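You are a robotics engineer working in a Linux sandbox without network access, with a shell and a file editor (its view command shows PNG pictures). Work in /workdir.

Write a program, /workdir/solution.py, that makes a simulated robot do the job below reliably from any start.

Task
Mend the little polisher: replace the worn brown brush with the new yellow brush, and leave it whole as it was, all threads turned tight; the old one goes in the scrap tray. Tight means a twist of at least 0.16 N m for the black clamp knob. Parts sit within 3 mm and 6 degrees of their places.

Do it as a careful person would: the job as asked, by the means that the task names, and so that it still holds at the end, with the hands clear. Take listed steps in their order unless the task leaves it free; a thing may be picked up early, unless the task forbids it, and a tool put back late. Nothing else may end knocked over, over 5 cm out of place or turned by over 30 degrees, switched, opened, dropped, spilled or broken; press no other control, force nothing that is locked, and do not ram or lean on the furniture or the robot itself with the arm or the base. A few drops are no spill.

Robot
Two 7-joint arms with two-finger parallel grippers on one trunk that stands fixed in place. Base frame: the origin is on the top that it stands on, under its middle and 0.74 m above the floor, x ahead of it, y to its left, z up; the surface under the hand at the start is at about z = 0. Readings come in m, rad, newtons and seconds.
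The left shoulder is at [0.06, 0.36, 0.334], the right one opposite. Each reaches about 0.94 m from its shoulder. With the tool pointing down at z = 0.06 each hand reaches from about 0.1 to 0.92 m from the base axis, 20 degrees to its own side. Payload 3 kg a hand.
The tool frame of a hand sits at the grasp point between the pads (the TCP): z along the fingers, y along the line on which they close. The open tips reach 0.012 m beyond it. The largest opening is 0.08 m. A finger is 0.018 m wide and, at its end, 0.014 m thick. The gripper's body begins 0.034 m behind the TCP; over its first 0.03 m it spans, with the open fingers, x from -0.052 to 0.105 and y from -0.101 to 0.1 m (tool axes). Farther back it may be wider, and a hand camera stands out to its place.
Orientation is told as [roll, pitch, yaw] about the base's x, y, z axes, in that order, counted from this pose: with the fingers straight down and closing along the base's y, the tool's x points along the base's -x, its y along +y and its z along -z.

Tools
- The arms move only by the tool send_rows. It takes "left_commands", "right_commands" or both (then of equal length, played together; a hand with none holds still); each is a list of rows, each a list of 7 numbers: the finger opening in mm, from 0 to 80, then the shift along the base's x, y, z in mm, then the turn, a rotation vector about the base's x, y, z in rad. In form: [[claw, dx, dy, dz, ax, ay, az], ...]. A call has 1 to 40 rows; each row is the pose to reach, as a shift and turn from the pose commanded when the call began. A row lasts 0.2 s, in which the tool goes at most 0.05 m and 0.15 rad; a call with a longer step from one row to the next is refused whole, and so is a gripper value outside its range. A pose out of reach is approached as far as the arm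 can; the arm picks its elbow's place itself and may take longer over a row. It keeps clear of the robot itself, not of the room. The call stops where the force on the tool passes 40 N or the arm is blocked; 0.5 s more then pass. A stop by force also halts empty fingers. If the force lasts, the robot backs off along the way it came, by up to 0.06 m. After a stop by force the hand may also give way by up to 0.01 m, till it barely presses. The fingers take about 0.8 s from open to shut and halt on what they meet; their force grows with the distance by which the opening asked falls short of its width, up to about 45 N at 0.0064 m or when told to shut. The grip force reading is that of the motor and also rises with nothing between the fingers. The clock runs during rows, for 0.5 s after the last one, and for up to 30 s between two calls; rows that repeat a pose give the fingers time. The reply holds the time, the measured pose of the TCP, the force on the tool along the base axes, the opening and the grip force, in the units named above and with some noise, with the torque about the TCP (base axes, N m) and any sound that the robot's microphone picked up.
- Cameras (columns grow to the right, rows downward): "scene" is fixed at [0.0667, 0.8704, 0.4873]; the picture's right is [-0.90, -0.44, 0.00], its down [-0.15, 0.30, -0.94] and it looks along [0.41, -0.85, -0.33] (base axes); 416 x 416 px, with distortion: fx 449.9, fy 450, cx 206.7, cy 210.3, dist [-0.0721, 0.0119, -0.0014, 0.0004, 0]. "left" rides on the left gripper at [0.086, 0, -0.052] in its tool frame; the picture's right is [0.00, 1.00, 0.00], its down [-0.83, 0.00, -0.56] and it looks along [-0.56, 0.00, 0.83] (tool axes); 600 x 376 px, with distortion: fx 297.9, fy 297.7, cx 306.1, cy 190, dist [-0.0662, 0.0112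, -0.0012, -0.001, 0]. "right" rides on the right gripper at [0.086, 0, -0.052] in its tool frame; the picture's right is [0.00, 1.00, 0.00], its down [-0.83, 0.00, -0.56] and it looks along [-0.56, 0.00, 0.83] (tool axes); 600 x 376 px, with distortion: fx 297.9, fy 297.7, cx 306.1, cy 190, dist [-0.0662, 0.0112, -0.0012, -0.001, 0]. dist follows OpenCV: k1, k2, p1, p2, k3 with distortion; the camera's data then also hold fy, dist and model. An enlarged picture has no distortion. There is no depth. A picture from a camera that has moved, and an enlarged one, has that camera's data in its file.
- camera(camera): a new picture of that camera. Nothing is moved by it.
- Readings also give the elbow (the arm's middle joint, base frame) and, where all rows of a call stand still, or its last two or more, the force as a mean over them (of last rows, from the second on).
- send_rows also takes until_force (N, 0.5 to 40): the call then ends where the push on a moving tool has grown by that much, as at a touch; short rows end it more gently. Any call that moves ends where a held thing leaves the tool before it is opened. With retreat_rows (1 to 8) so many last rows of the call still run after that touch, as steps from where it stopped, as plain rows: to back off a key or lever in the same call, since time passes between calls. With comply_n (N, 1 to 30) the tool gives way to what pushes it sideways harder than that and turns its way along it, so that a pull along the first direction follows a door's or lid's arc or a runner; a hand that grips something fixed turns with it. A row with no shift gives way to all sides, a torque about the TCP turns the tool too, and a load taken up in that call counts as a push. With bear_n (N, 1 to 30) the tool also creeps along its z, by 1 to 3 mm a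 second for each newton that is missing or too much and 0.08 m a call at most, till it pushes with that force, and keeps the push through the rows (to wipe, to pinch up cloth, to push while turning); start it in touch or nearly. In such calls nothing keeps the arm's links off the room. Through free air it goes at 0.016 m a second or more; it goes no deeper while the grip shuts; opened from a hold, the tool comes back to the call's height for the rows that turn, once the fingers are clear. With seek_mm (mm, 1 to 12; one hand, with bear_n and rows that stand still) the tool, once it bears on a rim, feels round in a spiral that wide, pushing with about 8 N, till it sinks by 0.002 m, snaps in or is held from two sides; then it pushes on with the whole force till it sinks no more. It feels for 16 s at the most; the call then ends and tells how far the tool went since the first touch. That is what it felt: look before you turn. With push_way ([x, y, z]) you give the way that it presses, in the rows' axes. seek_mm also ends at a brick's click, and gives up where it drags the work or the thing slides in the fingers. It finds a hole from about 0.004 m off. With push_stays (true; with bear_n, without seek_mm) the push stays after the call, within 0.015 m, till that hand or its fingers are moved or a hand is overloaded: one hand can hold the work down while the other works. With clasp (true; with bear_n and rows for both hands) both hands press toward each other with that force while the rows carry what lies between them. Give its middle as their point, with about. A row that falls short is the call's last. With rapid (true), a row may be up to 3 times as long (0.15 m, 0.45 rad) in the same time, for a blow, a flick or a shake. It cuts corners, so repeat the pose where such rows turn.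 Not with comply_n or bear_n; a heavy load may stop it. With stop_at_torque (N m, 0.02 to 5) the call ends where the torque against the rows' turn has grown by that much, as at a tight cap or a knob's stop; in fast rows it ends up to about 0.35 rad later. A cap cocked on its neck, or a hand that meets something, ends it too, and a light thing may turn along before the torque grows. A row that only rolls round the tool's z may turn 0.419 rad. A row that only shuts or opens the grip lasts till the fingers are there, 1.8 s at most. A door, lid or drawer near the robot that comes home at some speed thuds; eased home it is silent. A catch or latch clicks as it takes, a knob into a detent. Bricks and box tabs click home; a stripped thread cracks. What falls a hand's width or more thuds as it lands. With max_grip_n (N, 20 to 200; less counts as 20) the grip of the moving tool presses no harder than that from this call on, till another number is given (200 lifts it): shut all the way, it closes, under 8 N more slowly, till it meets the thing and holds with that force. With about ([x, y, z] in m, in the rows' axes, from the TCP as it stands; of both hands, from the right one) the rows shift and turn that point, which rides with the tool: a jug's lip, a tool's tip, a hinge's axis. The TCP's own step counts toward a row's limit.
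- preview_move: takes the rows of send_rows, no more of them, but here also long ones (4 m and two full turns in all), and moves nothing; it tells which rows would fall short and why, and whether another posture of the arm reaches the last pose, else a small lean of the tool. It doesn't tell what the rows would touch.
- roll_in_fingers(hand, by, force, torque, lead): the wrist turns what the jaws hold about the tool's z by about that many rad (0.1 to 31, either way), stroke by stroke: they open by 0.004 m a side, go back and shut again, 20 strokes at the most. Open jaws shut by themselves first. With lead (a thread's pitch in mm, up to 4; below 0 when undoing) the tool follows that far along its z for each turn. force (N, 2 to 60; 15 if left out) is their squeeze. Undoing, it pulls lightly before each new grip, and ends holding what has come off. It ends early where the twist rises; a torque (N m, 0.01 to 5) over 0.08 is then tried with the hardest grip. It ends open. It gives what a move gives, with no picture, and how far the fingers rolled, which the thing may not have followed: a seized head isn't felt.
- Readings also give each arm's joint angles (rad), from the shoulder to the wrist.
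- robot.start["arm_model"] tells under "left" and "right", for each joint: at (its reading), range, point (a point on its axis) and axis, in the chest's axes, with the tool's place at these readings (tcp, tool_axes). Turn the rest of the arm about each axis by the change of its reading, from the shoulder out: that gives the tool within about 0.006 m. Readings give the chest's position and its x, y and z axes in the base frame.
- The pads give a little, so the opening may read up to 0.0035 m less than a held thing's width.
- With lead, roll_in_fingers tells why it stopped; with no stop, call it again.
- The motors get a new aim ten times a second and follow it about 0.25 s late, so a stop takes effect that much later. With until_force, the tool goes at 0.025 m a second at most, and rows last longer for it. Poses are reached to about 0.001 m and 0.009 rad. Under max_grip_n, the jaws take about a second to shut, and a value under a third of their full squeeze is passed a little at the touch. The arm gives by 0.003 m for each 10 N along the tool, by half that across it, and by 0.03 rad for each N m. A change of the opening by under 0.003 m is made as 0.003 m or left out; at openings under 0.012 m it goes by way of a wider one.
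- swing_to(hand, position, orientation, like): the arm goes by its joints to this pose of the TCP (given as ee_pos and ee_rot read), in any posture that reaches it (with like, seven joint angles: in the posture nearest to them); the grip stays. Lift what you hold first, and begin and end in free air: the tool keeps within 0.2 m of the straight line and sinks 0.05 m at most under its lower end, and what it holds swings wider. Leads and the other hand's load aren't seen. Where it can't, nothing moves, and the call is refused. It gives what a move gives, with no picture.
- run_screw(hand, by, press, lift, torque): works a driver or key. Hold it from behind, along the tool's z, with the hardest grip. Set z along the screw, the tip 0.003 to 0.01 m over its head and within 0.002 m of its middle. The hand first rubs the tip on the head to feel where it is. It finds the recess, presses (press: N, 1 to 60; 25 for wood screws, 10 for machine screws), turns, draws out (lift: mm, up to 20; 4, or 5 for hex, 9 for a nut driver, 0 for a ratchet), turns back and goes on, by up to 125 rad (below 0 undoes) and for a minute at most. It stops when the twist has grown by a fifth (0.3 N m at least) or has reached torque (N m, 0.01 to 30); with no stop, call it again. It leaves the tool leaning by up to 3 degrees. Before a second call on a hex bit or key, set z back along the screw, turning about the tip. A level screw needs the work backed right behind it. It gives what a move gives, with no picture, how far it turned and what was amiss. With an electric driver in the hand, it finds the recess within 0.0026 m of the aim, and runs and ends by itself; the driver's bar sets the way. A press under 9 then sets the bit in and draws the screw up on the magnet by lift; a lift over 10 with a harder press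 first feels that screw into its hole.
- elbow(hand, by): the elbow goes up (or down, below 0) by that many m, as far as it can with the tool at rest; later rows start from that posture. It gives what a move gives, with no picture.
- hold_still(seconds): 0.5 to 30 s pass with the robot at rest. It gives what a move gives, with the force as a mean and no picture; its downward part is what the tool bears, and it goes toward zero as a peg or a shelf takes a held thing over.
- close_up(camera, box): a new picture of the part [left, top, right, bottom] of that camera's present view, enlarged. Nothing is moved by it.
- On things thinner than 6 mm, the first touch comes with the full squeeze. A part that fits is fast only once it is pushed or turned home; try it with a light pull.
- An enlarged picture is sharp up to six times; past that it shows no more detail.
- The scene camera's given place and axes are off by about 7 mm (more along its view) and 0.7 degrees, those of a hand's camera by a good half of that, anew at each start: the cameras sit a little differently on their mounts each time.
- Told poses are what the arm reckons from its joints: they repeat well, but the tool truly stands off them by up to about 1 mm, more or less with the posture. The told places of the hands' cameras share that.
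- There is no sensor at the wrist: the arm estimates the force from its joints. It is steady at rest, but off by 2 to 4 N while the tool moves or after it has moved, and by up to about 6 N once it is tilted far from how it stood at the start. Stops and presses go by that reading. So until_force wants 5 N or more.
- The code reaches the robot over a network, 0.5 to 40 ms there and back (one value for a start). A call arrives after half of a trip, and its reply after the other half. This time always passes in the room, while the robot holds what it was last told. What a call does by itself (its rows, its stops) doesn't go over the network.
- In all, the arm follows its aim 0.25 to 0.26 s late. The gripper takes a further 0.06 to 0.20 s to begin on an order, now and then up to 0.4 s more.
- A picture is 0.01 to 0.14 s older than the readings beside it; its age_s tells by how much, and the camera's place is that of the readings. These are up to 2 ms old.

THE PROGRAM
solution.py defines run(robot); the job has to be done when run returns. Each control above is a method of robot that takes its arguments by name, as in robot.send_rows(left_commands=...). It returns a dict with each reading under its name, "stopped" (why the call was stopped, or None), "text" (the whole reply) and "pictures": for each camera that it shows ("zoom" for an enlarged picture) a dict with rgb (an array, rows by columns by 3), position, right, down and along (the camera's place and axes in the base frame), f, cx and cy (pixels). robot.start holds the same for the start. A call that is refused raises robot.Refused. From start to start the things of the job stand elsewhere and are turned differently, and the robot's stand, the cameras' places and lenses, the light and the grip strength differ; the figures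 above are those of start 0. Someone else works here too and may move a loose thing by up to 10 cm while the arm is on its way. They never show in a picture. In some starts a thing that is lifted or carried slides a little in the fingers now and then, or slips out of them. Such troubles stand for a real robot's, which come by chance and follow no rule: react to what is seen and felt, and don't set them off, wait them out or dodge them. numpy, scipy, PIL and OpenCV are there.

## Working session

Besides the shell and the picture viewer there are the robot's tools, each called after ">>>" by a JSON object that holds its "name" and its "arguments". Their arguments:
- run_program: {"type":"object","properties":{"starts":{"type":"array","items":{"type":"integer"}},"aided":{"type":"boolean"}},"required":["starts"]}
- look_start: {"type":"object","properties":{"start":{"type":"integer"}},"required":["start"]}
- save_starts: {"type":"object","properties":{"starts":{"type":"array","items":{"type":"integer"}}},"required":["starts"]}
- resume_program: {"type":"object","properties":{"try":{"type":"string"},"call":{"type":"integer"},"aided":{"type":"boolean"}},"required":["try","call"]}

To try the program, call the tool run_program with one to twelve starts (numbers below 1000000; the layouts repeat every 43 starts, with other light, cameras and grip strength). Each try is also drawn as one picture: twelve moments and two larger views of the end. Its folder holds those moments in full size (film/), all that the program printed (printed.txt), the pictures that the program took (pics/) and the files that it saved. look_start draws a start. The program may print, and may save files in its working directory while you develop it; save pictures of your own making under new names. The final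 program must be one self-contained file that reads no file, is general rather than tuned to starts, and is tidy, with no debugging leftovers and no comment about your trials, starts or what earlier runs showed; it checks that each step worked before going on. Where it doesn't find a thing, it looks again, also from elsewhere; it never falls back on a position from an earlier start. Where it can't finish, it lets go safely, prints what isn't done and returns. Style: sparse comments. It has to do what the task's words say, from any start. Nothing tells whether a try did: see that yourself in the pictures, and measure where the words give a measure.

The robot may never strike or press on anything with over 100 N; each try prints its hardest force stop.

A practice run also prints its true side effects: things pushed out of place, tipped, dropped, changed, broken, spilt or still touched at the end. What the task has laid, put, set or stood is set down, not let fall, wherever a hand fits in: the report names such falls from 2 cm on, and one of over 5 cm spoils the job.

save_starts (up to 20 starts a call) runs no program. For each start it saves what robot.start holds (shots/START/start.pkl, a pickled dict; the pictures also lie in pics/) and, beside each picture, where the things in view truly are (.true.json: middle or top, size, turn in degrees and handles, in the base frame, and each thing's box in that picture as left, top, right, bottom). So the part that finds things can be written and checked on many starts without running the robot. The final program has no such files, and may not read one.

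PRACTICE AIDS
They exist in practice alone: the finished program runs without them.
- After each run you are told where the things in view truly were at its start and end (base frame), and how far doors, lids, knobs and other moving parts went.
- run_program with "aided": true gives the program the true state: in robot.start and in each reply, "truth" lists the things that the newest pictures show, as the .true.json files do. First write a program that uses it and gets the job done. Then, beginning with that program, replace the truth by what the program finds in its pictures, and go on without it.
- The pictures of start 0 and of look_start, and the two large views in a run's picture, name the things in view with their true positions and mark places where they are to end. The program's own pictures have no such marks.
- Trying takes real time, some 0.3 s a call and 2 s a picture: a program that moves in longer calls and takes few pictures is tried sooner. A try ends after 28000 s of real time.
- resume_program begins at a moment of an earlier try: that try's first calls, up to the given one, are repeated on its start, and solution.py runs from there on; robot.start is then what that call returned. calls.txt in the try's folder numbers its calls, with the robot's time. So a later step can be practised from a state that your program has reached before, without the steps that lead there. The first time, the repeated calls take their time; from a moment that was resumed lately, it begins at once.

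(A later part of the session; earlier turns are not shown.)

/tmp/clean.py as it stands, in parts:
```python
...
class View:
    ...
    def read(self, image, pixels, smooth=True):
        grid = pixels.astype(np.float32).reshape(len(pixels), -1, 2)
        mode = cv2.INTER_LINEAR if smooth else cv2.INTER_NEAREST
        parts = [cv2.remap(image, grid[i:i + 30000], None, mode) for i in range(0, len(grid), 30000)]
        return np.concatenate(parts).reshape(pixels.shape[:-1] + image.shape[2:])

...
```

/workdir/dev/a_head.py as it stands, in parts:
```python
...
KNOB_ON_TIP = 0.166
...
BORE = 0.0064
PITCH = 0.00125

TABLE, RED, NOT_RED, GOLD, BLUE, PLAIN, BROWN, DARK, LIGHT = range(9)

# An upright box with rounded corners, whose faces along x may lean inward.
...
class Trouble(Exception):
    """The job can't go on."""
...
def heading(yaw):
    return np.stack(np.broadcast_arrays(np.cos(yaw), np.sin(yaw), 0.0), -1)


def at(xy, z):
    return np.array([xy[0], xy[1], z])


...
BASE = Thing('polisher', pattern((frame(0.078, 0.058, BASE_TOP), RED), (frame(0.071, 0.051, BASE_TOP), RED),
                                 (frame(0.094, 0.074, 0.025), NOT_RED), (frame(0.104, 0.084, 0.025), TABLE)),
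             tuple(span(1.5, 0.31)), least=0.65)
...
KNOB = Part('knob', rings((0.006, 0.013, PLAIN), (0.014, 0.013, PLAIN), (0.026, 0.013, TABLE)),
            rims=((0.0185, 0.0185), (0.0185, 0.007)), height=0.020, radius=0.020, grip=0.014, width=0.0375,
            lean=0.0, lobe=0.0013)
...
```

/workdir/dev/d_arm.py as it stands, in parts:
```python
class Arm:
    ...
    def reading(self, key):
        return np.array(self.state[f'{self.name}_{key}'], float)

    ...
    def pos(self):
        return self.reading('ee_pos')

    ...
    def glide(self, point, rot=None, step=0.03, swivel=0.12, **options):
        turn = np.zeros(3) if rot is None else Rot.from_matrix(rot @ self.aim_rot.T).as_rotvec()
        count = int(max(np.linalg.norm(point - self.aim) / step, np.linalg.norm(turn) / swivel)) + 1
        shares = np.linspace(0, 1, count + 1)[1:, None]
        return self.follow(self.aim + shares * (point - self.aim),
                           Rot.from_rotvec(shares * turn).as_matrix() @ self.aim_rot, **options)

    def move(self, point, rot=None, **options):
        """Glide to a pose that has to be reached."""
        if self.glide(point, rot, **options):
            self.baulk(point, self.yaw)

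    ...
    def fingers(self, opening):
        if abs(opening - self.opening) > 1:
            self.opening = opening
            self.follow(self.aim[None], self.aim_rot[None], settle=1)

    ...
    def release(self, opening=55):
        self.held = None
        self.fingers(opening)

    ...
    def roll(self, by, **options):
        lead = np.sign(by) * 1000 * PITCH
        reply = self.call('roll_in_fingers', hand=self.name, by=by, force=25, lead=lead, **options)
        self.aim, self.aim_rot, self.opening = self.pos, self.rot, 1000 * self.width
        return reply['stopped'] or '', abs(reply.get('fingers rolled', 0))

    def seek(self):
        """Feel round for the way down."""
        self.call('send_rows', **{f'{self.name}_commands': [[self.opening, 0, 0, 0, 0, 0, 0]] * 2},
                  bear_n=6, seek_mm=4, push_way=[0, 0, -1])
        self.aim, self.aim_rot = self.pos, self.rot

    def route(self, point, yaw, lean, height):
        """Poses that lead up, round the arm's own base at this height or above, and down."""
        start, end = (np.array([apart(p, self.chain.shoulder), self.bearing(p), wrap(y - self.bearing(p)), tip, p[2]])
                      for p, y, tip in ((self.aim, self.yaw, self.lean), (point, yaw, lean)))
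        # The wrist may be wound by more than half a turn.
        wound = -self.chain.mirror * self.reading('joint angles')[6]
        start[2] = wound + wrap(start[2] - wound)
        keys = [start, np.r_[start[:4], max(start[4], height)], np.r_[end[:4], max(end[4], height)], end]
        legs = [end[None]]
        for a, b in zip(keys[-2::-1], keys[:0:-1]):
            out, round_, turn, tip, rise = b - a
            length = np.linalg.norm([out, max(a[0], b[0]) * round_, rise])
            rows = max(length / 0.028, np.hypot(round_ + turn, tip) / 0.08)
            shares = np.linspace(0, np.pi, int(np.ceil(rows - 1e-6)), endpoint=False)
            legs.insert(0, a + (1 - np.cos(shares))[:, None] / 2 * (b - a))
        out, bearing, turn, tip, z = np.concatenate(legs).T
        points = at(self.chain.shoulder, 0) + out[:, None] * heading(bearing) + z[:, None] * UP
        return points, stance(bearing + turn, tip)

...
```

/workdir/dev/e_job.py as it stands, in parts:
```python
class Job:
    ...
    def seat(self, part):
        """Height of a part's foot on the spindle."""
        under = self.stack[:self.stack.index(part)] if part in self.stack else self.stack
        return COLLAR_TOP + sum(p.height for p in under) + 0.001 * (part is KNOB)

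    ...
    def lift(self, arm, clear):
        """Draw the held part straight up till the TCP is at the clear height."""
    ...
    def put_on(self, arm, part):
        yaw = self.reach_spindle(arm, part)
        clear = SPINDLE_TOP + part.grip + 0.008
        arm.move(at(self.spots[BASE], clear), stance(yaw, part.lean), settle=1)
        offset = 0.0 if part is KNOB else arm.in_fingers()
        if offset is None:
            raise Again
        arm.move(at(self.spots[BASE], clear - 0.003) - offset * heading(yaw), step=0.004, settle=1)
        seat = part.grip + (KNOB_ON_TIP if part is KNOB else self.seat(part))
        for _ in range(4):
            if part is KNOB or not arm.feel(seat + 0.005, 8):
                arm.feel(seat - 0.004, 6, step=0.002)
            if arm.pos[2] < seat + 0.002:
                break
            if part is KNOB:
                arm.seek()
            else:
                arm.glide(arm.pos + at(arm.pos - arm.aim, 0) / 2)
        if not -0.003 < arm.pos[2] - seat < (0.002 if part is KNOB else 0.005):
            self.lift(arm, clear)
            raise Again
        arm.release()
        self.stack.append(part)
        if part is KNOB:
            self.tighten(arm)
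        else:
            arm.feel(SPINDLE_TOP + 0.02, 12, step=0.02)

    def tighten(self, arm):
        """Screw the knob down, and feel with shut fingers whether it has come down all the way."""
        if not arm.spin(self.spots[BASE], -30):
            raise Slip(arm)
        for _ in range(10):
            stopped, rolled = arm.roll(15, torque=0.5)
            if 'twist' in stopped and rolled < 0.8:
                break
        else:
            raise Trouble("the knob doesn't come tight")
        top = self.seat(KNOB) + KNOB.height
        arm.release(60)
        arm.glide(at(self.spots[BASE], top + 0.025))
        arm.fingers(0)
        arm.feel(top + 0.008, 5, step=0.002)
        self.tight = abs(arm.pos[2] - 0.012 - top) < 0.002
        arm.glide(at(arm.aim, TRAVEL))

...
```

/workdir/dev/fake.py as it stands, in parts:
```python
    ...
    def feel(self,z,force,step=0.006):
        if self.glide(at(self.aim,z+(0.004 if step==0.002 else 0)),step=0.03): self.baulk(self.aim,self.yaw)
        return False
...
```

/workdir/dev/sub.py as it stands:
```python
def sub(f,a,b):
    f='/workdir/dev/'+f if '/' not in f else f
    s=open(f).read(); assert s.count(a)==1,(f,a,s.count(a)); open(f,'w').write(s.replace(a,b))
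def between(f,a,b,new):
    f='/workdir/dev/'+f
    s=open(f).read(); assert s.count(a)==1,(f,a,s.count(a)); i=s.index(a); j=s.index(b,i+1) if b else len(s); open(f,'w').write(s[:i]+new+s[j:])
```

```bash
cd /workdir && cat dev/debug.py && cat dev/ev.py && cat dev/sub.py && cat dev/lg.sh && ls dev && ls | head -50 && ls tries 2>/dev/null | tail -20
```

```text
# ---- dev wrapper ----
import time as _time, traceback as _tb, functools as _ft
_LOG = []
_TRUTH = {}
_STATE = {'depth': 0, 'job': None, 'n': 0, 'pic': 0}
_NAMES = {'polisher': 'little polisher', 'scrap tray': 'scrap tray', 'leaflet': 'polisher leaflet', 'worn brush': 'worn brown brush',
          'yellow brush': 'new yellow brush', 'black brush': 'black shine brush', 'buffing wheel': 'cream buffing wheel',
          'spacer': 'brass spacer', 'flange': 'steel flange', 'knob': 'black clamp knob'}


def _fmt(v):
    if isinstance(v, (Thing, Arm)):
        return v.name
    if isinstance(v, View):
        return f'view{getattr(v, "no", "")}'
    if isinstance(v, np.ndarray):
        return np.array2string(v, precision=4, suppress_small=True, separator=',', max_line_width=200) if v.size < 9 else f'arr{v.shape}'
    if isinstance(v, (float, np.floating)):
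        return f'{v:.4f}'
    if isinstance(v, (tuple, list)):
        return '(' + ','.join(_fmt(x) for x in v[:8]) + ')'
    return str(v)


def _log(text):
    job = _STATE['job']
    t = job.arms[0].state['time_s'] if job else 0
    with open('log.txt', 'a') as f:
        f.write(f'{t:6.1f} #{_STATE["n"]:<3d} ' + ' ' * _STATE['depth'] + text + '\n')


def _err(job, thing):
    tr = _TRUTH.get(_NAMES.get(thing.name))
    if tr is None or thing not in job.spots:
        return ''
    c = tr.get('centre', tr.get('top'))
    return f' spot={_fmt(job.spots[thing])} err_mm={np.round(1000 * (job.spots[thing][:2] - np.array(c[:2])), 1)}'


def _wrap(owner, name, quiet=False):
    fn = getattr(owner, name) if owner else globals()[name]

    @_ft.wraps(fn)
    def inner(*a, **k):
        shown = a[1:] if owner is Job else a
        head = f'{name}(' + ','.join(_fmt(x) for x in shown) + ')'
        if not quiet:
            _log(head)
        _STATE['depth'] += 1
        t0 = _time.process_time()
        try:
            out = fn(*a, **k)
        except BaseException as e:
            _STATE['depth'] -= 1
            _log(f'!! {name} raised {type(e).__name__} {e} line {_tb.extract_tb(e.__traceback__)[-1].lineno}')
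            raise
        _STATE['depth'] -= 1
        extra = ''
        if name == 'find':
            extra = _err(a[0], a[1])
        if name in ('measure_spindle', 'calibrate'):
            extra = _err(a[0], BASE)
        if name == 'measure_part':
            extra = _err(a[0], a[2])
        if quiet or out is not None or extra:
            _log(f'{head if quiet else name} -> {_fmt(out)}{extra}' + (f' cpu {_time.process_time() - t0:.1f}' if quiet else ''))
        return out
    if owner:
        setattr(owner, name, inner)
    else:
        globals()[name] = inner


for _n in ('survey hunt travel calibrate lookout reach_spindle lift take_off pick_up set_down park scrap put_on tighten recover bring withdraw hand_over straddle').split():
    _wrap(Job, _n)
for _n in 'find parking choose measure_spindle measure_part'.split():
    _wrap(Job, _n, True)
for _n in 'vault baulk in_fingers grasp roll spin seek'.split():
    _wrap(Arm, _n, True)
for _n in 'fit mount_by_pads mount_by_part'.split():
    _wrap(None, _n, True)

_follow = Arm.follow


def _follow2(self, points, rots, settle=0, **options):
    out = _follow(self, points, rots, settle, **options)
    if out == 'fell short':
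        _log(f'  [fell short {self.name} at {_fmt(self.pos)} yaw {self.yaw:.2f} wanted {_fmt(points[-1])} rot {turn_between(self.rot, rots[-1]):.2f} q {_fmt(self.reading("joint angles"))}]')
    return out


Arm.follow = _follow2
_call, _look, _init = Arm.call, Arm.look, Job.__init__
_VIEWS = []


def _call2(self, tool, **options):
    _STATE['n'] += 1
    reply = _call(self, tool, **options)
    for tr in reply.get('truth') or []:
        _TRUTH[tr['name']] = tr
    if tool != 'camera' and 'time_s' in reply:
        _q = self.chain.inverse(self.pos[None], self.rot[None])[0]
        _e = self.chain.forward(_q)[2][0, 3]
        with open('q.txt', 'a') as f:
            f.write(f"{reply['time_s']:.1f} #{_STATE['n']} {tool[:5]} {self.name} {np.round(self.pos, 2)} yaw {np.arctan2(-self.rot[0, 1], self.rot[1, 1]):.2f} q {np.round(self.reading('joint angles'), 2)} elbow {np.round(self.reading('elbow'), 2)} plan {np.round(_e, 2)} off {np.linalg.norm(self.reading('elbow') - _e):.2f}\n")
    if reply.get('stopped'):
        _log(f'  [{tool} {self.name} pos={_fmt(self.pos)} F={_fmt(self.reading("wrist_force"))} w={self.width:.4f} stop={(reply.get("stopped") or "")[:70]}]')
    for key in reply:
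        if 'sound' in key or 'heard' in key:
            _log(f'  [sound {reply[key]}]')
    return reply


def _look2(self, mask=True):
    view = _look(self, mask)
    _STATE['pic'] += 1
    if np.linalg.norm(self.pos - self.aim) > 0.001 or turn_between(self.rot, self.aim_rot) > 0.012:
        _log(f'  [off aim {_fmt(1000 * (self.pos - self.aim))} {turn_between(self.rot, self.aim_rot):.3f}]')
    view.no = _STATE['pic']
    _VIEWS.append(dict(no=view.no, n=_STATE['n'], arm=self.name, picture={k: v for k, v in view.picture.items()}, pos=view.pos, rot=view.rot,
                       mount=self.mount.copy(), width=self.width, held=self.held.name if self.held else None,
                       truth={k: dict(v) for k, v in _TRUTH.items()}))
    return view


def _init2(self, robot):
    _init(self, robot)
    _STATE['job'] = self
    for tr in robot.start.get('truth') or []:
        _TRUTH[tr['name']] = tr


Arm.call, Arm.look, Job.__init__ = _call2, _look2, _init2
_run = run


def run(robot):
    import pickle
    try:
        _run(robot)
    except BaseException:
        _log(_tb.format_exc())
        print(_tb.format_exc()[-600:])
    finally:
        pickle.dump(_VIEWS, open('views.pkl', 'wb'))
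        print('calls', _STATE['n'], 'pics', _STATE['pic'], 'time', _STATE['job'].arms[0].state['time_s'], 'cpu', round(_time.process_time()))
import sys,glob,re
for d in sorted(glob.glob(f'/workdir/runs/{sys.argv[1]}_start*')):
    print('==',d.split('/')[-1])
    try: L=open(d+'/log.txt').read().split('\n')
    except FileNotFoundError: continue
    last=None; n=0
    for l in L:
        if 'bring(' in l or 'tighten(' in l: last=l.strip()
        if re.search(r'DROP|LANDED|hand_over\(|raised|sound|-> False|hunt\(|recover\(|Traceback|in_fingers.*None|seek\(|right_up\(',l) or ('fell short' in l and 'pos' not in l and not re.search(r',0\.1[678]\d* *\] yaw',l)) or ('stop=' in l and 'the force on the tool ch' not in l and 'come off' not in l and 'twist' not in l):
            if 'raised' in l and not re.search(r'!! (put_on|pick_up|take_off|park|scrap|bring|tighten|survey|calibrate|recover|withdraw|right_up) ',l): continue
            n+=1
            if n>int(sys.argv[2] if len(sys.argv)>2 else 14): continue
            if last: print(last[:60]); last=None
            print(re.sub(r' +',' ',l)[:150])
    print(n,'events')
def sub(f,a,b):
    f='/workdir/dev/'+f if '/' not in f else f
    s=open(f).read(); assert s.count(a)==1,(f,a,s.count(a)); open(f,'w').write(s.replace(a,b))
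def between(f,a,b,new):
    f='/workdir/dev/'+f
    s=open(f).read(); assert s.count(a)==1,(f,a,s.count(a)); i=s.index(a); j=s.index(b,i+1) if b else len(s); open(f,'w').write(s[:i]+new+s[j:])
#!/bin/bash
awk -v a=$2 -v b=$3 '$1>=a && $1<=b' /workdir/runs/$1/log.txt | grep -v "${4:-^$}" | sed 's/  */ /g; s/ cpu [0-9.]*$//' | cut -c1-${5:-170}
a_head.py
b_kin.py
bak1
build.sh
c_see.py
cam.py
d_arm.py
debug.py
drop.py
e1.py
e10.py
e2.py
e3.py
e4.py
e5.py
e6.py
e7.py
e8.py
e9.py
e_job.py
ev.py
exp_lib.py
fake.py
kin.py
lg.sh
lib.py
model0.py
mont.py
off.py
restore.py
sub.py
t1.py
x1.py
x2.py
x3.py
x4.py
x5.py
x6.py
x7.py
dev
pics
runs
shots
solution.py
start0
tab.py
```

```bash
cd /workdir && cat dev/b_kin.py dev/c_see.py
```

```text
class Chain:
    """Kinematics of one arm, for many postures at once."""

    def __init__(self, model, chest):
        self.zero = np.array(model['at'])
        self.low, self.high = np.array(model['range']).T
        self.point = np.array(model['point']) + chest
        self.axis = np.array(model['axis'])
        self.axis /= np.linalg.norm(self.axis, axis=1)[:, None]
        self.tcp = np.array(model['tcp']) + chest
        self.tool = Rot.from_matrix(np.array(model['tool_axes']).T).as_matrix()
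        self.shoulder = self.point[0]
        self.mirror = np.sign(self.axis[0, 2])

    def forward(self, q):
        R = np.tile(np.eye(3), (len(q), 1, 1))
        t = np.zeros((len(q), 3))
        points, axes = [], []
        for j in range(7):
            points.append(R @ self.point[j] + t)
            axes.append(R @ self.axis[j])
            R = R @ Rot.from_rotvec(np.outer(q[:, j] - self.zero[j], self.axis[j])).as_matrix()
            t = points[-1] - R @ self.point[j]
        return R @ self.tcp + t, R @ self.tool, np.stack(points, 1), np.stack(axes, 1)

    def inverse(self, p, R):
        """Postures with the elbow straight up, and how far each stays from the joints' limits."""
        out = p - 0.21 * R[:, :, 2] - self.shoulder
        bearing = np.arctan2(out[:, 1], out[:, 0])
        yaw = np.arctan2(-R[:, 0, 1], R[:, 1, 1])
        middle = (self.low[6] + self.high[6]) / 2
        q = np.tile([0, 0, 0, 2.1, 0, 1.1, 0], (len(p), 1))
        q[:, 0] = self.mirror * bearing
        q[:, 6] = middle + wrap(self.mirror * (bearing - yaw) - middle)
        free = [0, 1, 3, 4, 5, 6]
        for _ in range(20):
            tcp, tool, points, axes = self.forward(q)
            miss = np.c_[p - tcp, 0.3 * Rot.from_matrix(R @ tool.transpose(0, 2, 1)).as_rotvec()]
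            J = np.concatenate([np.cross(axes, tcp[:, None] - points), 0.3 * axes], 2)[:, free]
            step = np.linalg.solve(J @ J.transpose(0, 2, 1) + 1e-4 * np.eye(6), J @ miss[..., None])[..., 0]
            q[:, free] += step / np.maximum(1, np.abs(step).max(1) / 0.4)[:, None]
            q = np.clip(q, self.low, self.high)
        slack = np.minimum(q - self.low, self.high - q).min(1)
        slack = np.minimum(slack, 0.4 * (q[:, 3] - 0.6))
        return q, np.where(np.linalg.norm(miss, axis=1) < 0.002, slack, -1.0)

    def balls(self, q):
        """Centres and radii of balls that cover the hand, the wrist and the forearm."""
        tcp, tool, points, _ = self.forward(q)
        hand = tcp[:, None] + HAND_BALLS[:, :3] @ tool.transpose(0, 2, 1)
        shares = np.linspace(0, 1, 6)[:, None]
        arm = points[:, 4:5] * (1 - shares) + points[:, 3:4] * shares
        return np.concatenate([hand, arm], 1), np.r_[HAND_BALLS[:, 3], np.full(6, 0.08)]


def colours(rgb):
    """One bit for each class of colour that a pixel belongs to."""
    r, g, b = np.moveaxis(cv2.GaussianBlur(rgb, (0, 0), 1.0) + 4, -1, 0)
    warm, cool = np.log(r / g), np.log(b / g)
    warmest = np.interp(r, [40, 100], [0.36, 0.2])
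    table = (warm < -0.42 * cool - 0.09) & (warm < warmest) & (cool < -0.12)
    gold = (cool < -0.85) & (warm >= warmest) & (warm < 0.85)
    red = (cool > -0.85) & (warm > 0.75)
    blue = cool > 0.4
    plain = ~(table | gold | red | blue)
    dark = plain & (r < 60)
    classes = {TABLE: table, RED: red, NOT_RED: ~red, GOLD: gold, BLUE: blue, PLAIN: plain,
               BROWN: plain & (warm > 0.2), DARK: dark, LIGHT: ~dark & ~table}
    return sum(mask.astype(np.uint16) << bit for bit, mask in classes.items())


class View:
    """A picture of a hand's camera, placed by the hand's own pose and the camera's mount."""

    def __init__(self, picture, pos, rot, mount):
        self.picture = picture
        self.place(pos, rot, mount)
        self.rgb = picture['rgb'].astype(np.float32)
        self.colours = colours(self.rgb)
        self.tone = np.sqrt(self.rgb + 4)
        self.clear = np.ones(self.rgb.shape[:2], np.uint8)

    def place(self, pos, rot, mount):
        self.pos, self.rot = pos, rot
        self.eye = pos + rot @ mount[:3]
        self.axes = rot @ Rot.from_rotvec(mount[3:]).as_matrix()

    def pixels(self, points):
        lens = self.picture
        x, y, z = np.moveaxis((points - self.eye) @ self.axes, -1, 0)
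        z = np.maximum(z, 1e-3)
        x, y = np.clip(x / z, -1.5, 1.5), np.clip(y / z, -1.5, 1.5)
        k1, k2, p1, p2, k3 = lens.get('dist', np.zeros(5))
        s = x * x + y * y
        gain = 1 + s * (k1 + s * (k2 + s * k3))
        u = x * gain + 2 * p1 * x * y + p2 * (s + 2 * x * x)
        v = y * gain + 2 * p2 * x * y + p1 * (s + 2 * y * y)
        return np.stack([lens['cx'] + lens['f'] * u, lens['cy'] + lens.get('fy', lens['f']) * v], -1)

    def hide(self, corners):
        """Leave out what lies behind a convex body, given in the tool frame."""
        hull = cv2.convexHull(self.pixels(self.pos + corners @ self.rot.T).round().astype(np.int32))
        cv2.fillConvexPoly(self.clear, hull, 0)
        self.colours *= self.clear

    def read(self, image, pixels, smooth=True):
        grid = pixels.astype(np.float32).reshape(len(pixels), -1, 2)
        mode = cv2.INTER_LINEAR if smooth else cv2.INTER_NEAREST
        parts = [cv2.remap(image, grid[i:i + 30000], None, mode) for i in range(0, len(grid), 30000)]
        return np.concatenate(parts).reshape(pixels.shape[:-1] + image.shape[2:])

    def shows(self, pixels):
        inner = np.pad(self.clear[3:-3, 3:-3], 3)
        return self.read(inner, pixels, smooth=False) > 0

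    def across(self, points, tangents):
        pixels = self.pixels(points)
        along = self.pixels(points + 1e-4 * tangents) - pixels
        return pixels, along[..., ::-1] * [1, -1] / (np.linalg.norm(along, axis=-1, keepdims=True) + 1e-9)

    def marks(self, points, tangents, reach):
        """The strongest edge across each point: its pixel, its normal, and whether there is one."""
        pixels, normals = self.across(points, tangents)
        steps = span(reach + 2, 0.25)
        profile = self.read(self.rgb, pixels[:, None] + steps[:, None] * normals[:, None])
        slope = np.linalg.norm(ndimage.gaussian_filter1d(profile, 2.5, 1, order=1, mode='nearest'), axis=2)
        slope *= 2 / np.sqrt(profile.mean((1, 2)) + 4)[:, None]
        rows, peak = np.arange(len(pixels)), slope[:, 8:-8].argmax(1) + 8
        before, top, after = (slope[rows, peak + k] for k in (-1, 0, 1))
        shift = steps[peak] + 0.125 * (before - after) / np.minimum(before - 2 * top + after, -1e-6)
        sharp = (top > 0.25) & (top >= before) & (top >= after) & self.shows(pixels)
        return pixels + np.where(sharp, shift, 0)[:, None] * normals, normals, sharp


def votes(views, thing, spots, z):
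    """For each view and spot (x, y, yaw): the share of a thing's looks that is in view, and the share that matches."""
    points, bits = thing.looks
    cos, sin = np.cos(spots[:, 2:]), np.sin(spots[:, 2:])
    world = np.stack(np.broadcast_arrays(spots[:, :1] + cos * points[:, 0] - sin * points[:, 1],
                                         spots[:, 1:2] + sin * points[:, 0] + cos * points[:, 1],
                                         z + points[:, 2]), -1)
    found = np.array([view.read(view.colours, view.pixels(world), smooth=False) for view in views])
    return (found > 0).mean(2), (found & bits > 0).mean(2)


def search(views, thing, middle, reach, z=0.0, taken=()):
    """The spot (x, y, yaw) within reach of the middle where a thing's looks fit best; None if they fit nowhere."""
    step = min(0.015, 0.2 * np.abs(thing.looks[0][:, :2]).max())
    turn = np.ptp(thing.yaws[:2])
    spots = lattice(middle[0] + span(reach[0], step), middle[1] + span(reach[1], step), thing.yaws)
    for _ in range(3):
        seen, right = np.concatenate([votes(views, thing, chunk, z)
                                      for chunk in np.array_split(spots, len(spots) // 5000 + 1)], 2)
        score = np.linalg.norm(np.maximum(right - 0.5 * seen, 0) / np.sqrt(seen + 0.3), 4, axis=0)
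        score *= distance(taken, spots * [1, 1, 0]) > 0.005
        first = score.argmax()
        near = (np.abs(spots - spots[first]) <= [0.02, 0.02, 0.2]).all(1)
        best = np.average(spots, 0, near * np.exp((score - score[first]) / 0.01))
        step, turn = step / 2.5, turn / 2.5
        spots = best + lattice(step * np.arange(-4, 5), step * np.arange(-4, 5), np.unique(turn * np.arange(-2, 3)))
    seen, right = seen[:, first], right[:, first]
    return best if score[first] > 0 and np.any((right >= thing.least * seen) & (seen >= thing.shown)) else None


def snap(edges, start, spread):
    """Adjust parameters till the edges that they give lie on the pictures' edges.

    Returns the parameters and, for each set of edges, the share of it that was met.
    """
    free = spread > 0

    def full(values):
        params = start.copy()
        params[free] += values * spread[free]
        return params

    def misses(values):
        return [((view.pixels(points) - marks) * normals).sum(1)[sharp & open_]
                for (view, points, _, _), (marks, normals, sharp, open_) in zip(edges(full(values)), found)]

    values = np.zeros(free.sum())
    for reach in (2.5, 1.5, 1.0):
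        found = [(*view.marks(points, tangents, reach), open_ & view.shows(view.pixels(points)))
                 for view, points, tangents, open_ in edges(full(values))]
        values = optimize.least_squares(lambda v: np.concatenate(misses(v) + [0.4 * v]), values,
                                        loss='cauchy', f_scale=0.3 * reach, max_nfev=20).x
    shares = [(np.abs(miss) < 0.6).sum() / max(marks[3].sum(), 30) for miss, marks in zip(misses(values), found)]
    return full(values), shares


def outline(part, held=False):
    """Points and tangents of a part's rims, from where the TCP grips it."""
    rims = part.rims + (((BORE, 0.0),) if held else ())
    points = np.concatenate([circle(radius, z - part.grip, 48) for radius, z in rims])
    angles = np.arctan2(points[:, 1], points[:, 0])
    return (points + part.lobe * np.cos(6 * angles)[:, None] * heading(angles),
            heading(angles + np.pi / 2) - 6 * part.lobe / part.radius * np.sin(6 * angles)[:, None] * heading(angles))


def in_sight(part, points, eye):
    """Which rim points the part's own higher faces leave open to the eye."""
    inner = np.hypot(points[:, 0], points[:, 1]) < BORE + 1e-5
    open_ = np.ones(len(points), bool)
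    for radius, z in part.rims:
        rise = z - part.grip - points[:, 2]
        ray = points + (eye - points) * (rise / (eye[2] - points[:, 2]))[:, None]
        out = np.hypot(ray[:, 0], ray[:, 1])
        open_ &= (rise < 0.002) | np.where(inner, out < BORE, out > radius + 0.0005)
    return open_


def rims(view, part, centre, axes, held=False):
    points, tangents = outline(part, held)
    return view, centre + points @ axes.T, tangents @ axes.T, in_sight(part, points, (view.eye - centre) @ axes)


def fit(view, part, centre, spread, axes=np.eye(3), held=False):
    """Shift and turn, within spread and in these axes, that lay a part's rims on the picture, and the share met."""
    spread = np.array(spread, float)
    trials = lattice(*(span(half, step) for half, step in zip(spread, (7e-4, 7e-4, 15e-4, 0.1, 0.1, 0.15))))
    points, tangents = outline(part, held)
    open_ = in_sight(part, points, (view.eye - centre) @ axes)
    turns = (axes @ Rot.from_rotvec(trials[:, 3:]).as_matrix()).transpose(0, 2, 1)
    pixels, normals = view.across(centre + (trials[:, :3] @ axes.T)[:, None] + points[open_] @ turns,
                                  tangents[open_] @ turns)
    contrast = view.read(view.tone, pixels + 0.8 * normals) - view.read(view.tone, pixels - 0.8 * normals)
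    score = np.tanh(np.linalg.norm(contrast, axis=2) / 2) * view.shows(pixels)

    def edges(p):
        return [rims(view, part, centre + axes @ p[:3], axes @ Rot.from_rotvec(p[3:]).as_matrix(), held)]

    params, (share,) = snap(edges, trials[score.mean(1).argmax()], spread)
    return params, share


def pad_edges(view):
    """Where the black pads of the open fingers meet the white."""
    shares = np.linspace(0, 1, 16)[:, None]
    points = np.r_[[0.00974, 0.0489, -0.004] + shares * [0, 0, 0.011],
                   [0.005, 0.0471, -0.00674] - shares * [0.012, 0, 0]]
    points = np.r_[points, points * [1, -1, 1]]
    tangents = np.tile(np.repeat([[0, 0, 1.0], [1.0, 0, 0]], 16, 0), (2, 1))
    return view, view.pos + points @ view.rot.T, tangents @ view.rot.T, np.ones(64, bool)


def mount_by_pads(view, mount):
    """The camera's place on the hand, from the open fingers in its picture."""
    _, points, _, _ = pad_edges(view)
    outward = 0.0008 * np.repeat([1, -1], 32)[:, None] * view.rot[:, 1]
    shifts = lattice(span(0.013, 0.001), span(0.013, 0.001), span(0.021, 0.0015)) @ view.axes.T
    moved = points[::2] - shifts[:, None]
    light = np.log(view.tone.mean(2))
    step = view.read(light, view.pixels(moved + outward[::2])) - view.read(light, view.pixels(moved - outward[::2]))
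    score = np.tanh(2 * step).reshape(-1, 4, 8).mean(2)
    shift = shifts[(score.min(1) + score.mean(1)).argmax()] @ view.rot

    def edges(p):
        view.place(view.pos, view.rot, p)
        return [pad_edges(view)]

    mount, (share,) = snap(edges, mount + np.r_[shift, 0, 0, 0], np.repeat([0.005, 0.004], 3))
    return mount, share


def mount_by_part(views, mount, part, centre):
    """The camera's mount from views of the open fingers and of one part at several heights."""
    def edges(p):
        for view in views:
            view.place(view.pos, view.rot, p[:6])
        return [rims(view, part, at(p[6:], centre[2]), np.eye(3)) for view in views] + [pad_edges(v) for v in views]

    # A turn about the pads brings the views' first estimates together.
    seen = []
    for view in views:
        view.place(view.pos, view.rot, mount)
        seen.append(view.pixels(centre + fit(view, part, centre, (0.009, 0.009, 0, 0, 0, 0))[0][:3]))
    pads = views[0].pixels(pad_edges(views[0])[1])

    def misses(p):
        edges(p)
        apart = [view.pixels(at(p[6:], centre[2])) - pixel for view, pixel in zip(views, seen)]
        return np.r_[np.ravel(apart), 0.2 * np.ravel(views[0].pixels(pad_edges(views[0])[1]) - pads)]

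    params = optimize.least_squares(misses, np.r_[mount, centre[:2]], x_scale=0.001).x
    params, shares = snap(edges, params, np.repeat([0.005, 0.015, 0.01], [3, 3, 2]))
    edges(params)
    return params[:6], params[6:], min(shares[:len(views)])
```

```bash
cd /workdir && ls runs | tail -8 && grep -h "roll(" runs/030_start*/log.txt | sed 's/  */ /g' | grep -v "roll(.*,-12" | cut -c1-220 | head -50
```

```text
030_start205
030_start206
030_start207
030_start208
030_start209
030_start210
030_start211
032_start202
 733.5 #375 roll(right,15) -> (,14.9920) cpu 0.1
 759.2 #376 roll(right,15) -> (the twist at the wrist rose to the torque asked for,3.0190) cpu 0.1
 771.3 #377 roll(right,15) -> (the twist at the wrist rose to the torque asked for,0.0000) cpu 0.0
 712.6 #399 roll(left,15) -> (the twist at the wrist rose to the torque asked for,7.9240) cpu 0.1
 725.9 #400 roll(left,15) -> (the twist at the wrist rose to the torque asked for,0.3670) cpu 0.0
 723.0 #388 roll(left,15) -> (the twist at the wrist rose to the torque asked for,8.9360) cpu 0.1
 740.1 #389 roll(left,15) -> (the twist at the wrist rose to the torque asked for,1.0120) cpu 0.1
 804.0 #390 roll(left,15) -> (the twist at the wrist rose to the torque asked for,4.9390) cpu 0.1
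 820.4 #391 roll(left,15) -> (the twist at the wrist rose to the torque asked for,1.0120) cpu 0.0
 865.9 #392 roll(left,15) -> (the twist at the wrist rose to the torque asked for,8.3250) cpu 0.1
 912.4 #393 roll(left,15) -> (the twist at the wrist rose to the torque asked for,3.0720) cpu 0.1
 944.2 #394 roll(left,15) -> (the twist at the wrist rose to the torque asked for,4.1190) cpu 0.1
1007.5 #395 roll(left,15) -> (,14.3120) cpu 0.1
1047.0 #396 roll(left,15) -> (the twist at the wrist rose to the torque asked for,4.4850) cpu 0.1
1103.5 #397 roll(left,15) -> (the twist at the wrist rose to the torque asked for,9.3720) cpu 0.1
 722.8 #384 roll(left,15) -> (the twist at the wrist rose to the torque asked for,7.7490) cpu 0.1
 736.8 #385 roll(left,15) -> (the twist at the wrist rose to the torque asked for,0.3670) cpu 0.0
 736.1 #398 roll(left,15) -> (the twist at the wrist rose to the torque asked for,7.4870) cpu 0.1
 766.2 #399 roll(left,15) -> (the twist at the wrist rose to the torque asked for,2.7400) cpu 0.1
 779.0 #400 roll(left,15) -> (the twist at the wrist rose to the torque asked for,0.0170) cpu 0.0
 762.4 #409 roll(right,15) -> (the twist at the wrist rose to the torque asked for,7.6970) cpu 0.1
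 776.4 #410 roll(right,15) -> (the twist at the wrist rose to the torque asked for,0.3840) cpu 0.0
 711.4 #400 roll(right,15) -> (the twist at the wrist rose to the torque asked for,7.7840) cpu 0.1
 725.2 #401 roll(right,15) -> (the twist at the wrist rose to the torque asked for,0.3840) cpu 0.0
 780.8 #407 roll(left,15) -> (the twist at the wrist rose to the torque asked for,8.0980) cpu 0.1
 797.2 #408 roll(left,15) -> (the twist at the wrist rose to the torque asked for,0.8550) cpu 0.0
 813.5 #409 roll(left,15) -> (the twist at the wrist rose to the torque asked for,0.9080) cpu 0.0
 827.9 #410 roll(left,15) -> (the twist at the wrist rose to the torque asked for,0.5060) cpu 0.0
 729.5 #388 roll(left,15) -> (,14.9920) cpu 0.1
 782.4 #389 roll(left,15) -> (the twist at the wrist rose to the torque asked for,10.9080) cpu 0.1
 797.2 #390 roll(left,15) -> (the twist at the wrist rose to the torque asked for,0.4890) cpu 0.0
 764.2 #409 roll(left,15) -> (the twist at the wrist rose to the torque asked for,7.9760) cpu 0.1
 777.1 #410 roll(left,15) -> (the twist at the wrist rose to the torque asked for,0.0170) cpu 0.0
 881.6 #478 roll(left,15) -> (the twist at the wrist rose to the torque asked for,8.0460) cpu 0.1
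 894.2 #479 roll(left,15) -> (the twist at the wrist rose to the torque asked for,0.0170) cpu 0.0
```

```bash
cd /workdir && cat > /tmp/ed.py <<'EOF'
exec(open('/workdir/dev/sub.py').read())
between('d_arm.py', '    def seek(self):', '    def route(', '''    def slide_on(self, seat):
        """Push the held part down the spindle; returns whether it has got to its seat."""
        for _ in range(4):
            if not self.feel(seat + 0.005, 8):
                self.feel(seat - 0.004, 6, step=0.002)
            if self.pos[2] < seat + 0.002:
                break
            self.glide(self.pos + at(self.pos - self.aim, 0) / 2)
        # The part may hang a little low in the fingers.
        return -0.003 < self.pos[2] - seat < 0.0095

    def catch_tip(self, seat):
        """Dab the held knob on the spindle's tip, in a spiral; returns whether it has sunk on to the thread."""
        middle = self.aim - 0.0005 * heading(self.yaw)
        for k in range(13):
            self.move(at(self.aim, seat + 0.006), step=0.004)
            self.move(at(middle + 0.0007 * np.sqrt(k) * heading(2.4 * k), seat + 0.006), settle=1)
            self.feel(seat - 0.004, 6, step=0.002)
            if self.pos[2] < seat + 0.002:
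                break
        return -0.003 < self.pos[2] - seat < 0.002

''')
between('e_job.py', "        seat = part.grip + (KNOB_ON_TIP if part is KNOB else self.seat(part))", "            self.lift(arm, clear)", '''        if not (arm.catch_tip(KNOB_ON_TIP + part.grip) if part is KNOB else arm.slide_on(self.seat(part) + part.grip)):
''')
between('e_job.py', "        for _ in range(10):\n            stopped, rolled = arm.roll(15, torque=0.5)", "        arm.release(60)", '''        top, firm = self.seat(KNOB) + KNOB.height, False
        for _ in range(8):
            stopped, rolled = arm.roll(15, torque=TWIST)
            if firm and 'twist' in stopped and rolled < 2:
                break
            firm = 'twist' in stopped
            arm.glide(at(self.spots[BASE], self.seat(KNOB) + KNOB.grip - 0.001))
        else:
            raise Trouble("the knob doesn't come tight")
''')
sub('a_head.py', 'PITCH = 0.00125\n', "PITCH = 0.00125\n# The knob needs 0.16 N m; the rest covers the error of the arm's reading.\nTWIST = 0.35\n")
sub('debug.py', "grasp roll spin seek'", "grasp roll spin catch_tip slide_on'")
sub('ev.py', r"seek\(|", r"")
EOF
python3 /tmp/ed.py && dev/build.sh dev/debug.py && awk 'length>120' dev/[a-e]_*.py; grep -n "seek" dev/fake.py; sed -n '/def put_on/,/def recover/p' dev/e_job.py; grep -n "put_on\|tighten" runs/030_start211/log.txt | tail -4; grep -n "put_on\|tighten" runs/030_start202/log.txt | tail -2
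```

```text
    def put_on(self, arm, part):
        yaw = self.reach_spindle(arm, part)
        clear = SPINDLE_TOP + part.grip + 0.008
        arm.move(at(self.spots[BASE], clear), stance(yaw, part.lean), settle=1)
        offset = 0.0 if part is KNOB else arm.in_fingers()
        if offset is None:
            raise Again
        arm.move(at(self.spots[BASE], clear - 0.003) - offset * heading(yaw), step=0.004, settle=1)
        if not (arm.catch_tip(KNOB_ON_TIP + part.grip) if part is KNOB else arm.slide_on(self.seat(part) + part.grip)):
            self.lift(arm, clear)
            raise Again
        arm.release()
        self.stack.append(part)
        if part is KNOB:
            self.tighten(arm)
        else:
            arm.feel(SPINDLE_TOP + 0.02, 12, step=0.02)

    def tighten(self, arm):
        """Screw the knob down, and feel with shut fingers whether it has come down all the way."""
        if not arm.spin(self.spots[BASE], -30):
            raise Slip(arm)
        top, firm = self.seat(KNOB) + KNOB.height, False
        for _ in range(8):
            stopped, rolled = arm.roll(15, torque=TWIST)
            if firm and 'twist' in stopped and rolled < 2:
                break
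            firm = 'twist' in stopped
            arm.glide(at(self.spots[BASE], self.seat(KNOB) + KNOB.grip - 0.001))
        else:
            raise Trouble("the knob doesn't come tight")
        arm.release(60)
        arm.glide(at(self.spots[BASE], top + 0.025))
        arm.fingers(0)
        arm.feel(top + 0.008, 5, step=0.002)
        self.tight = abs(arm.pos[2] - 0.012 - top) < 0.002
        arm.glide(at(arm.aim, TRAVEL))

    def recover(self, part, arm, lost):
287: 566.3 #307  put_on(right,knob)
299: 587.4 #316   tighten(right)
303: 593.6 #321   !! tighten raised Slip <<run_path>.Arm object at 0x7f006d3e60d0> line 1233
304: 593.6 #321  !! put_on raised Slip <<run_path>.Arm object at 0x7f006d3e60d0> line 1233
336:1103.5 #397   !! tighten raised Trouble the knob doesn't come tight line 1239
337:1103.5 #397  !! put_on raised Trouble the knob doesn't come tight line 1239
```

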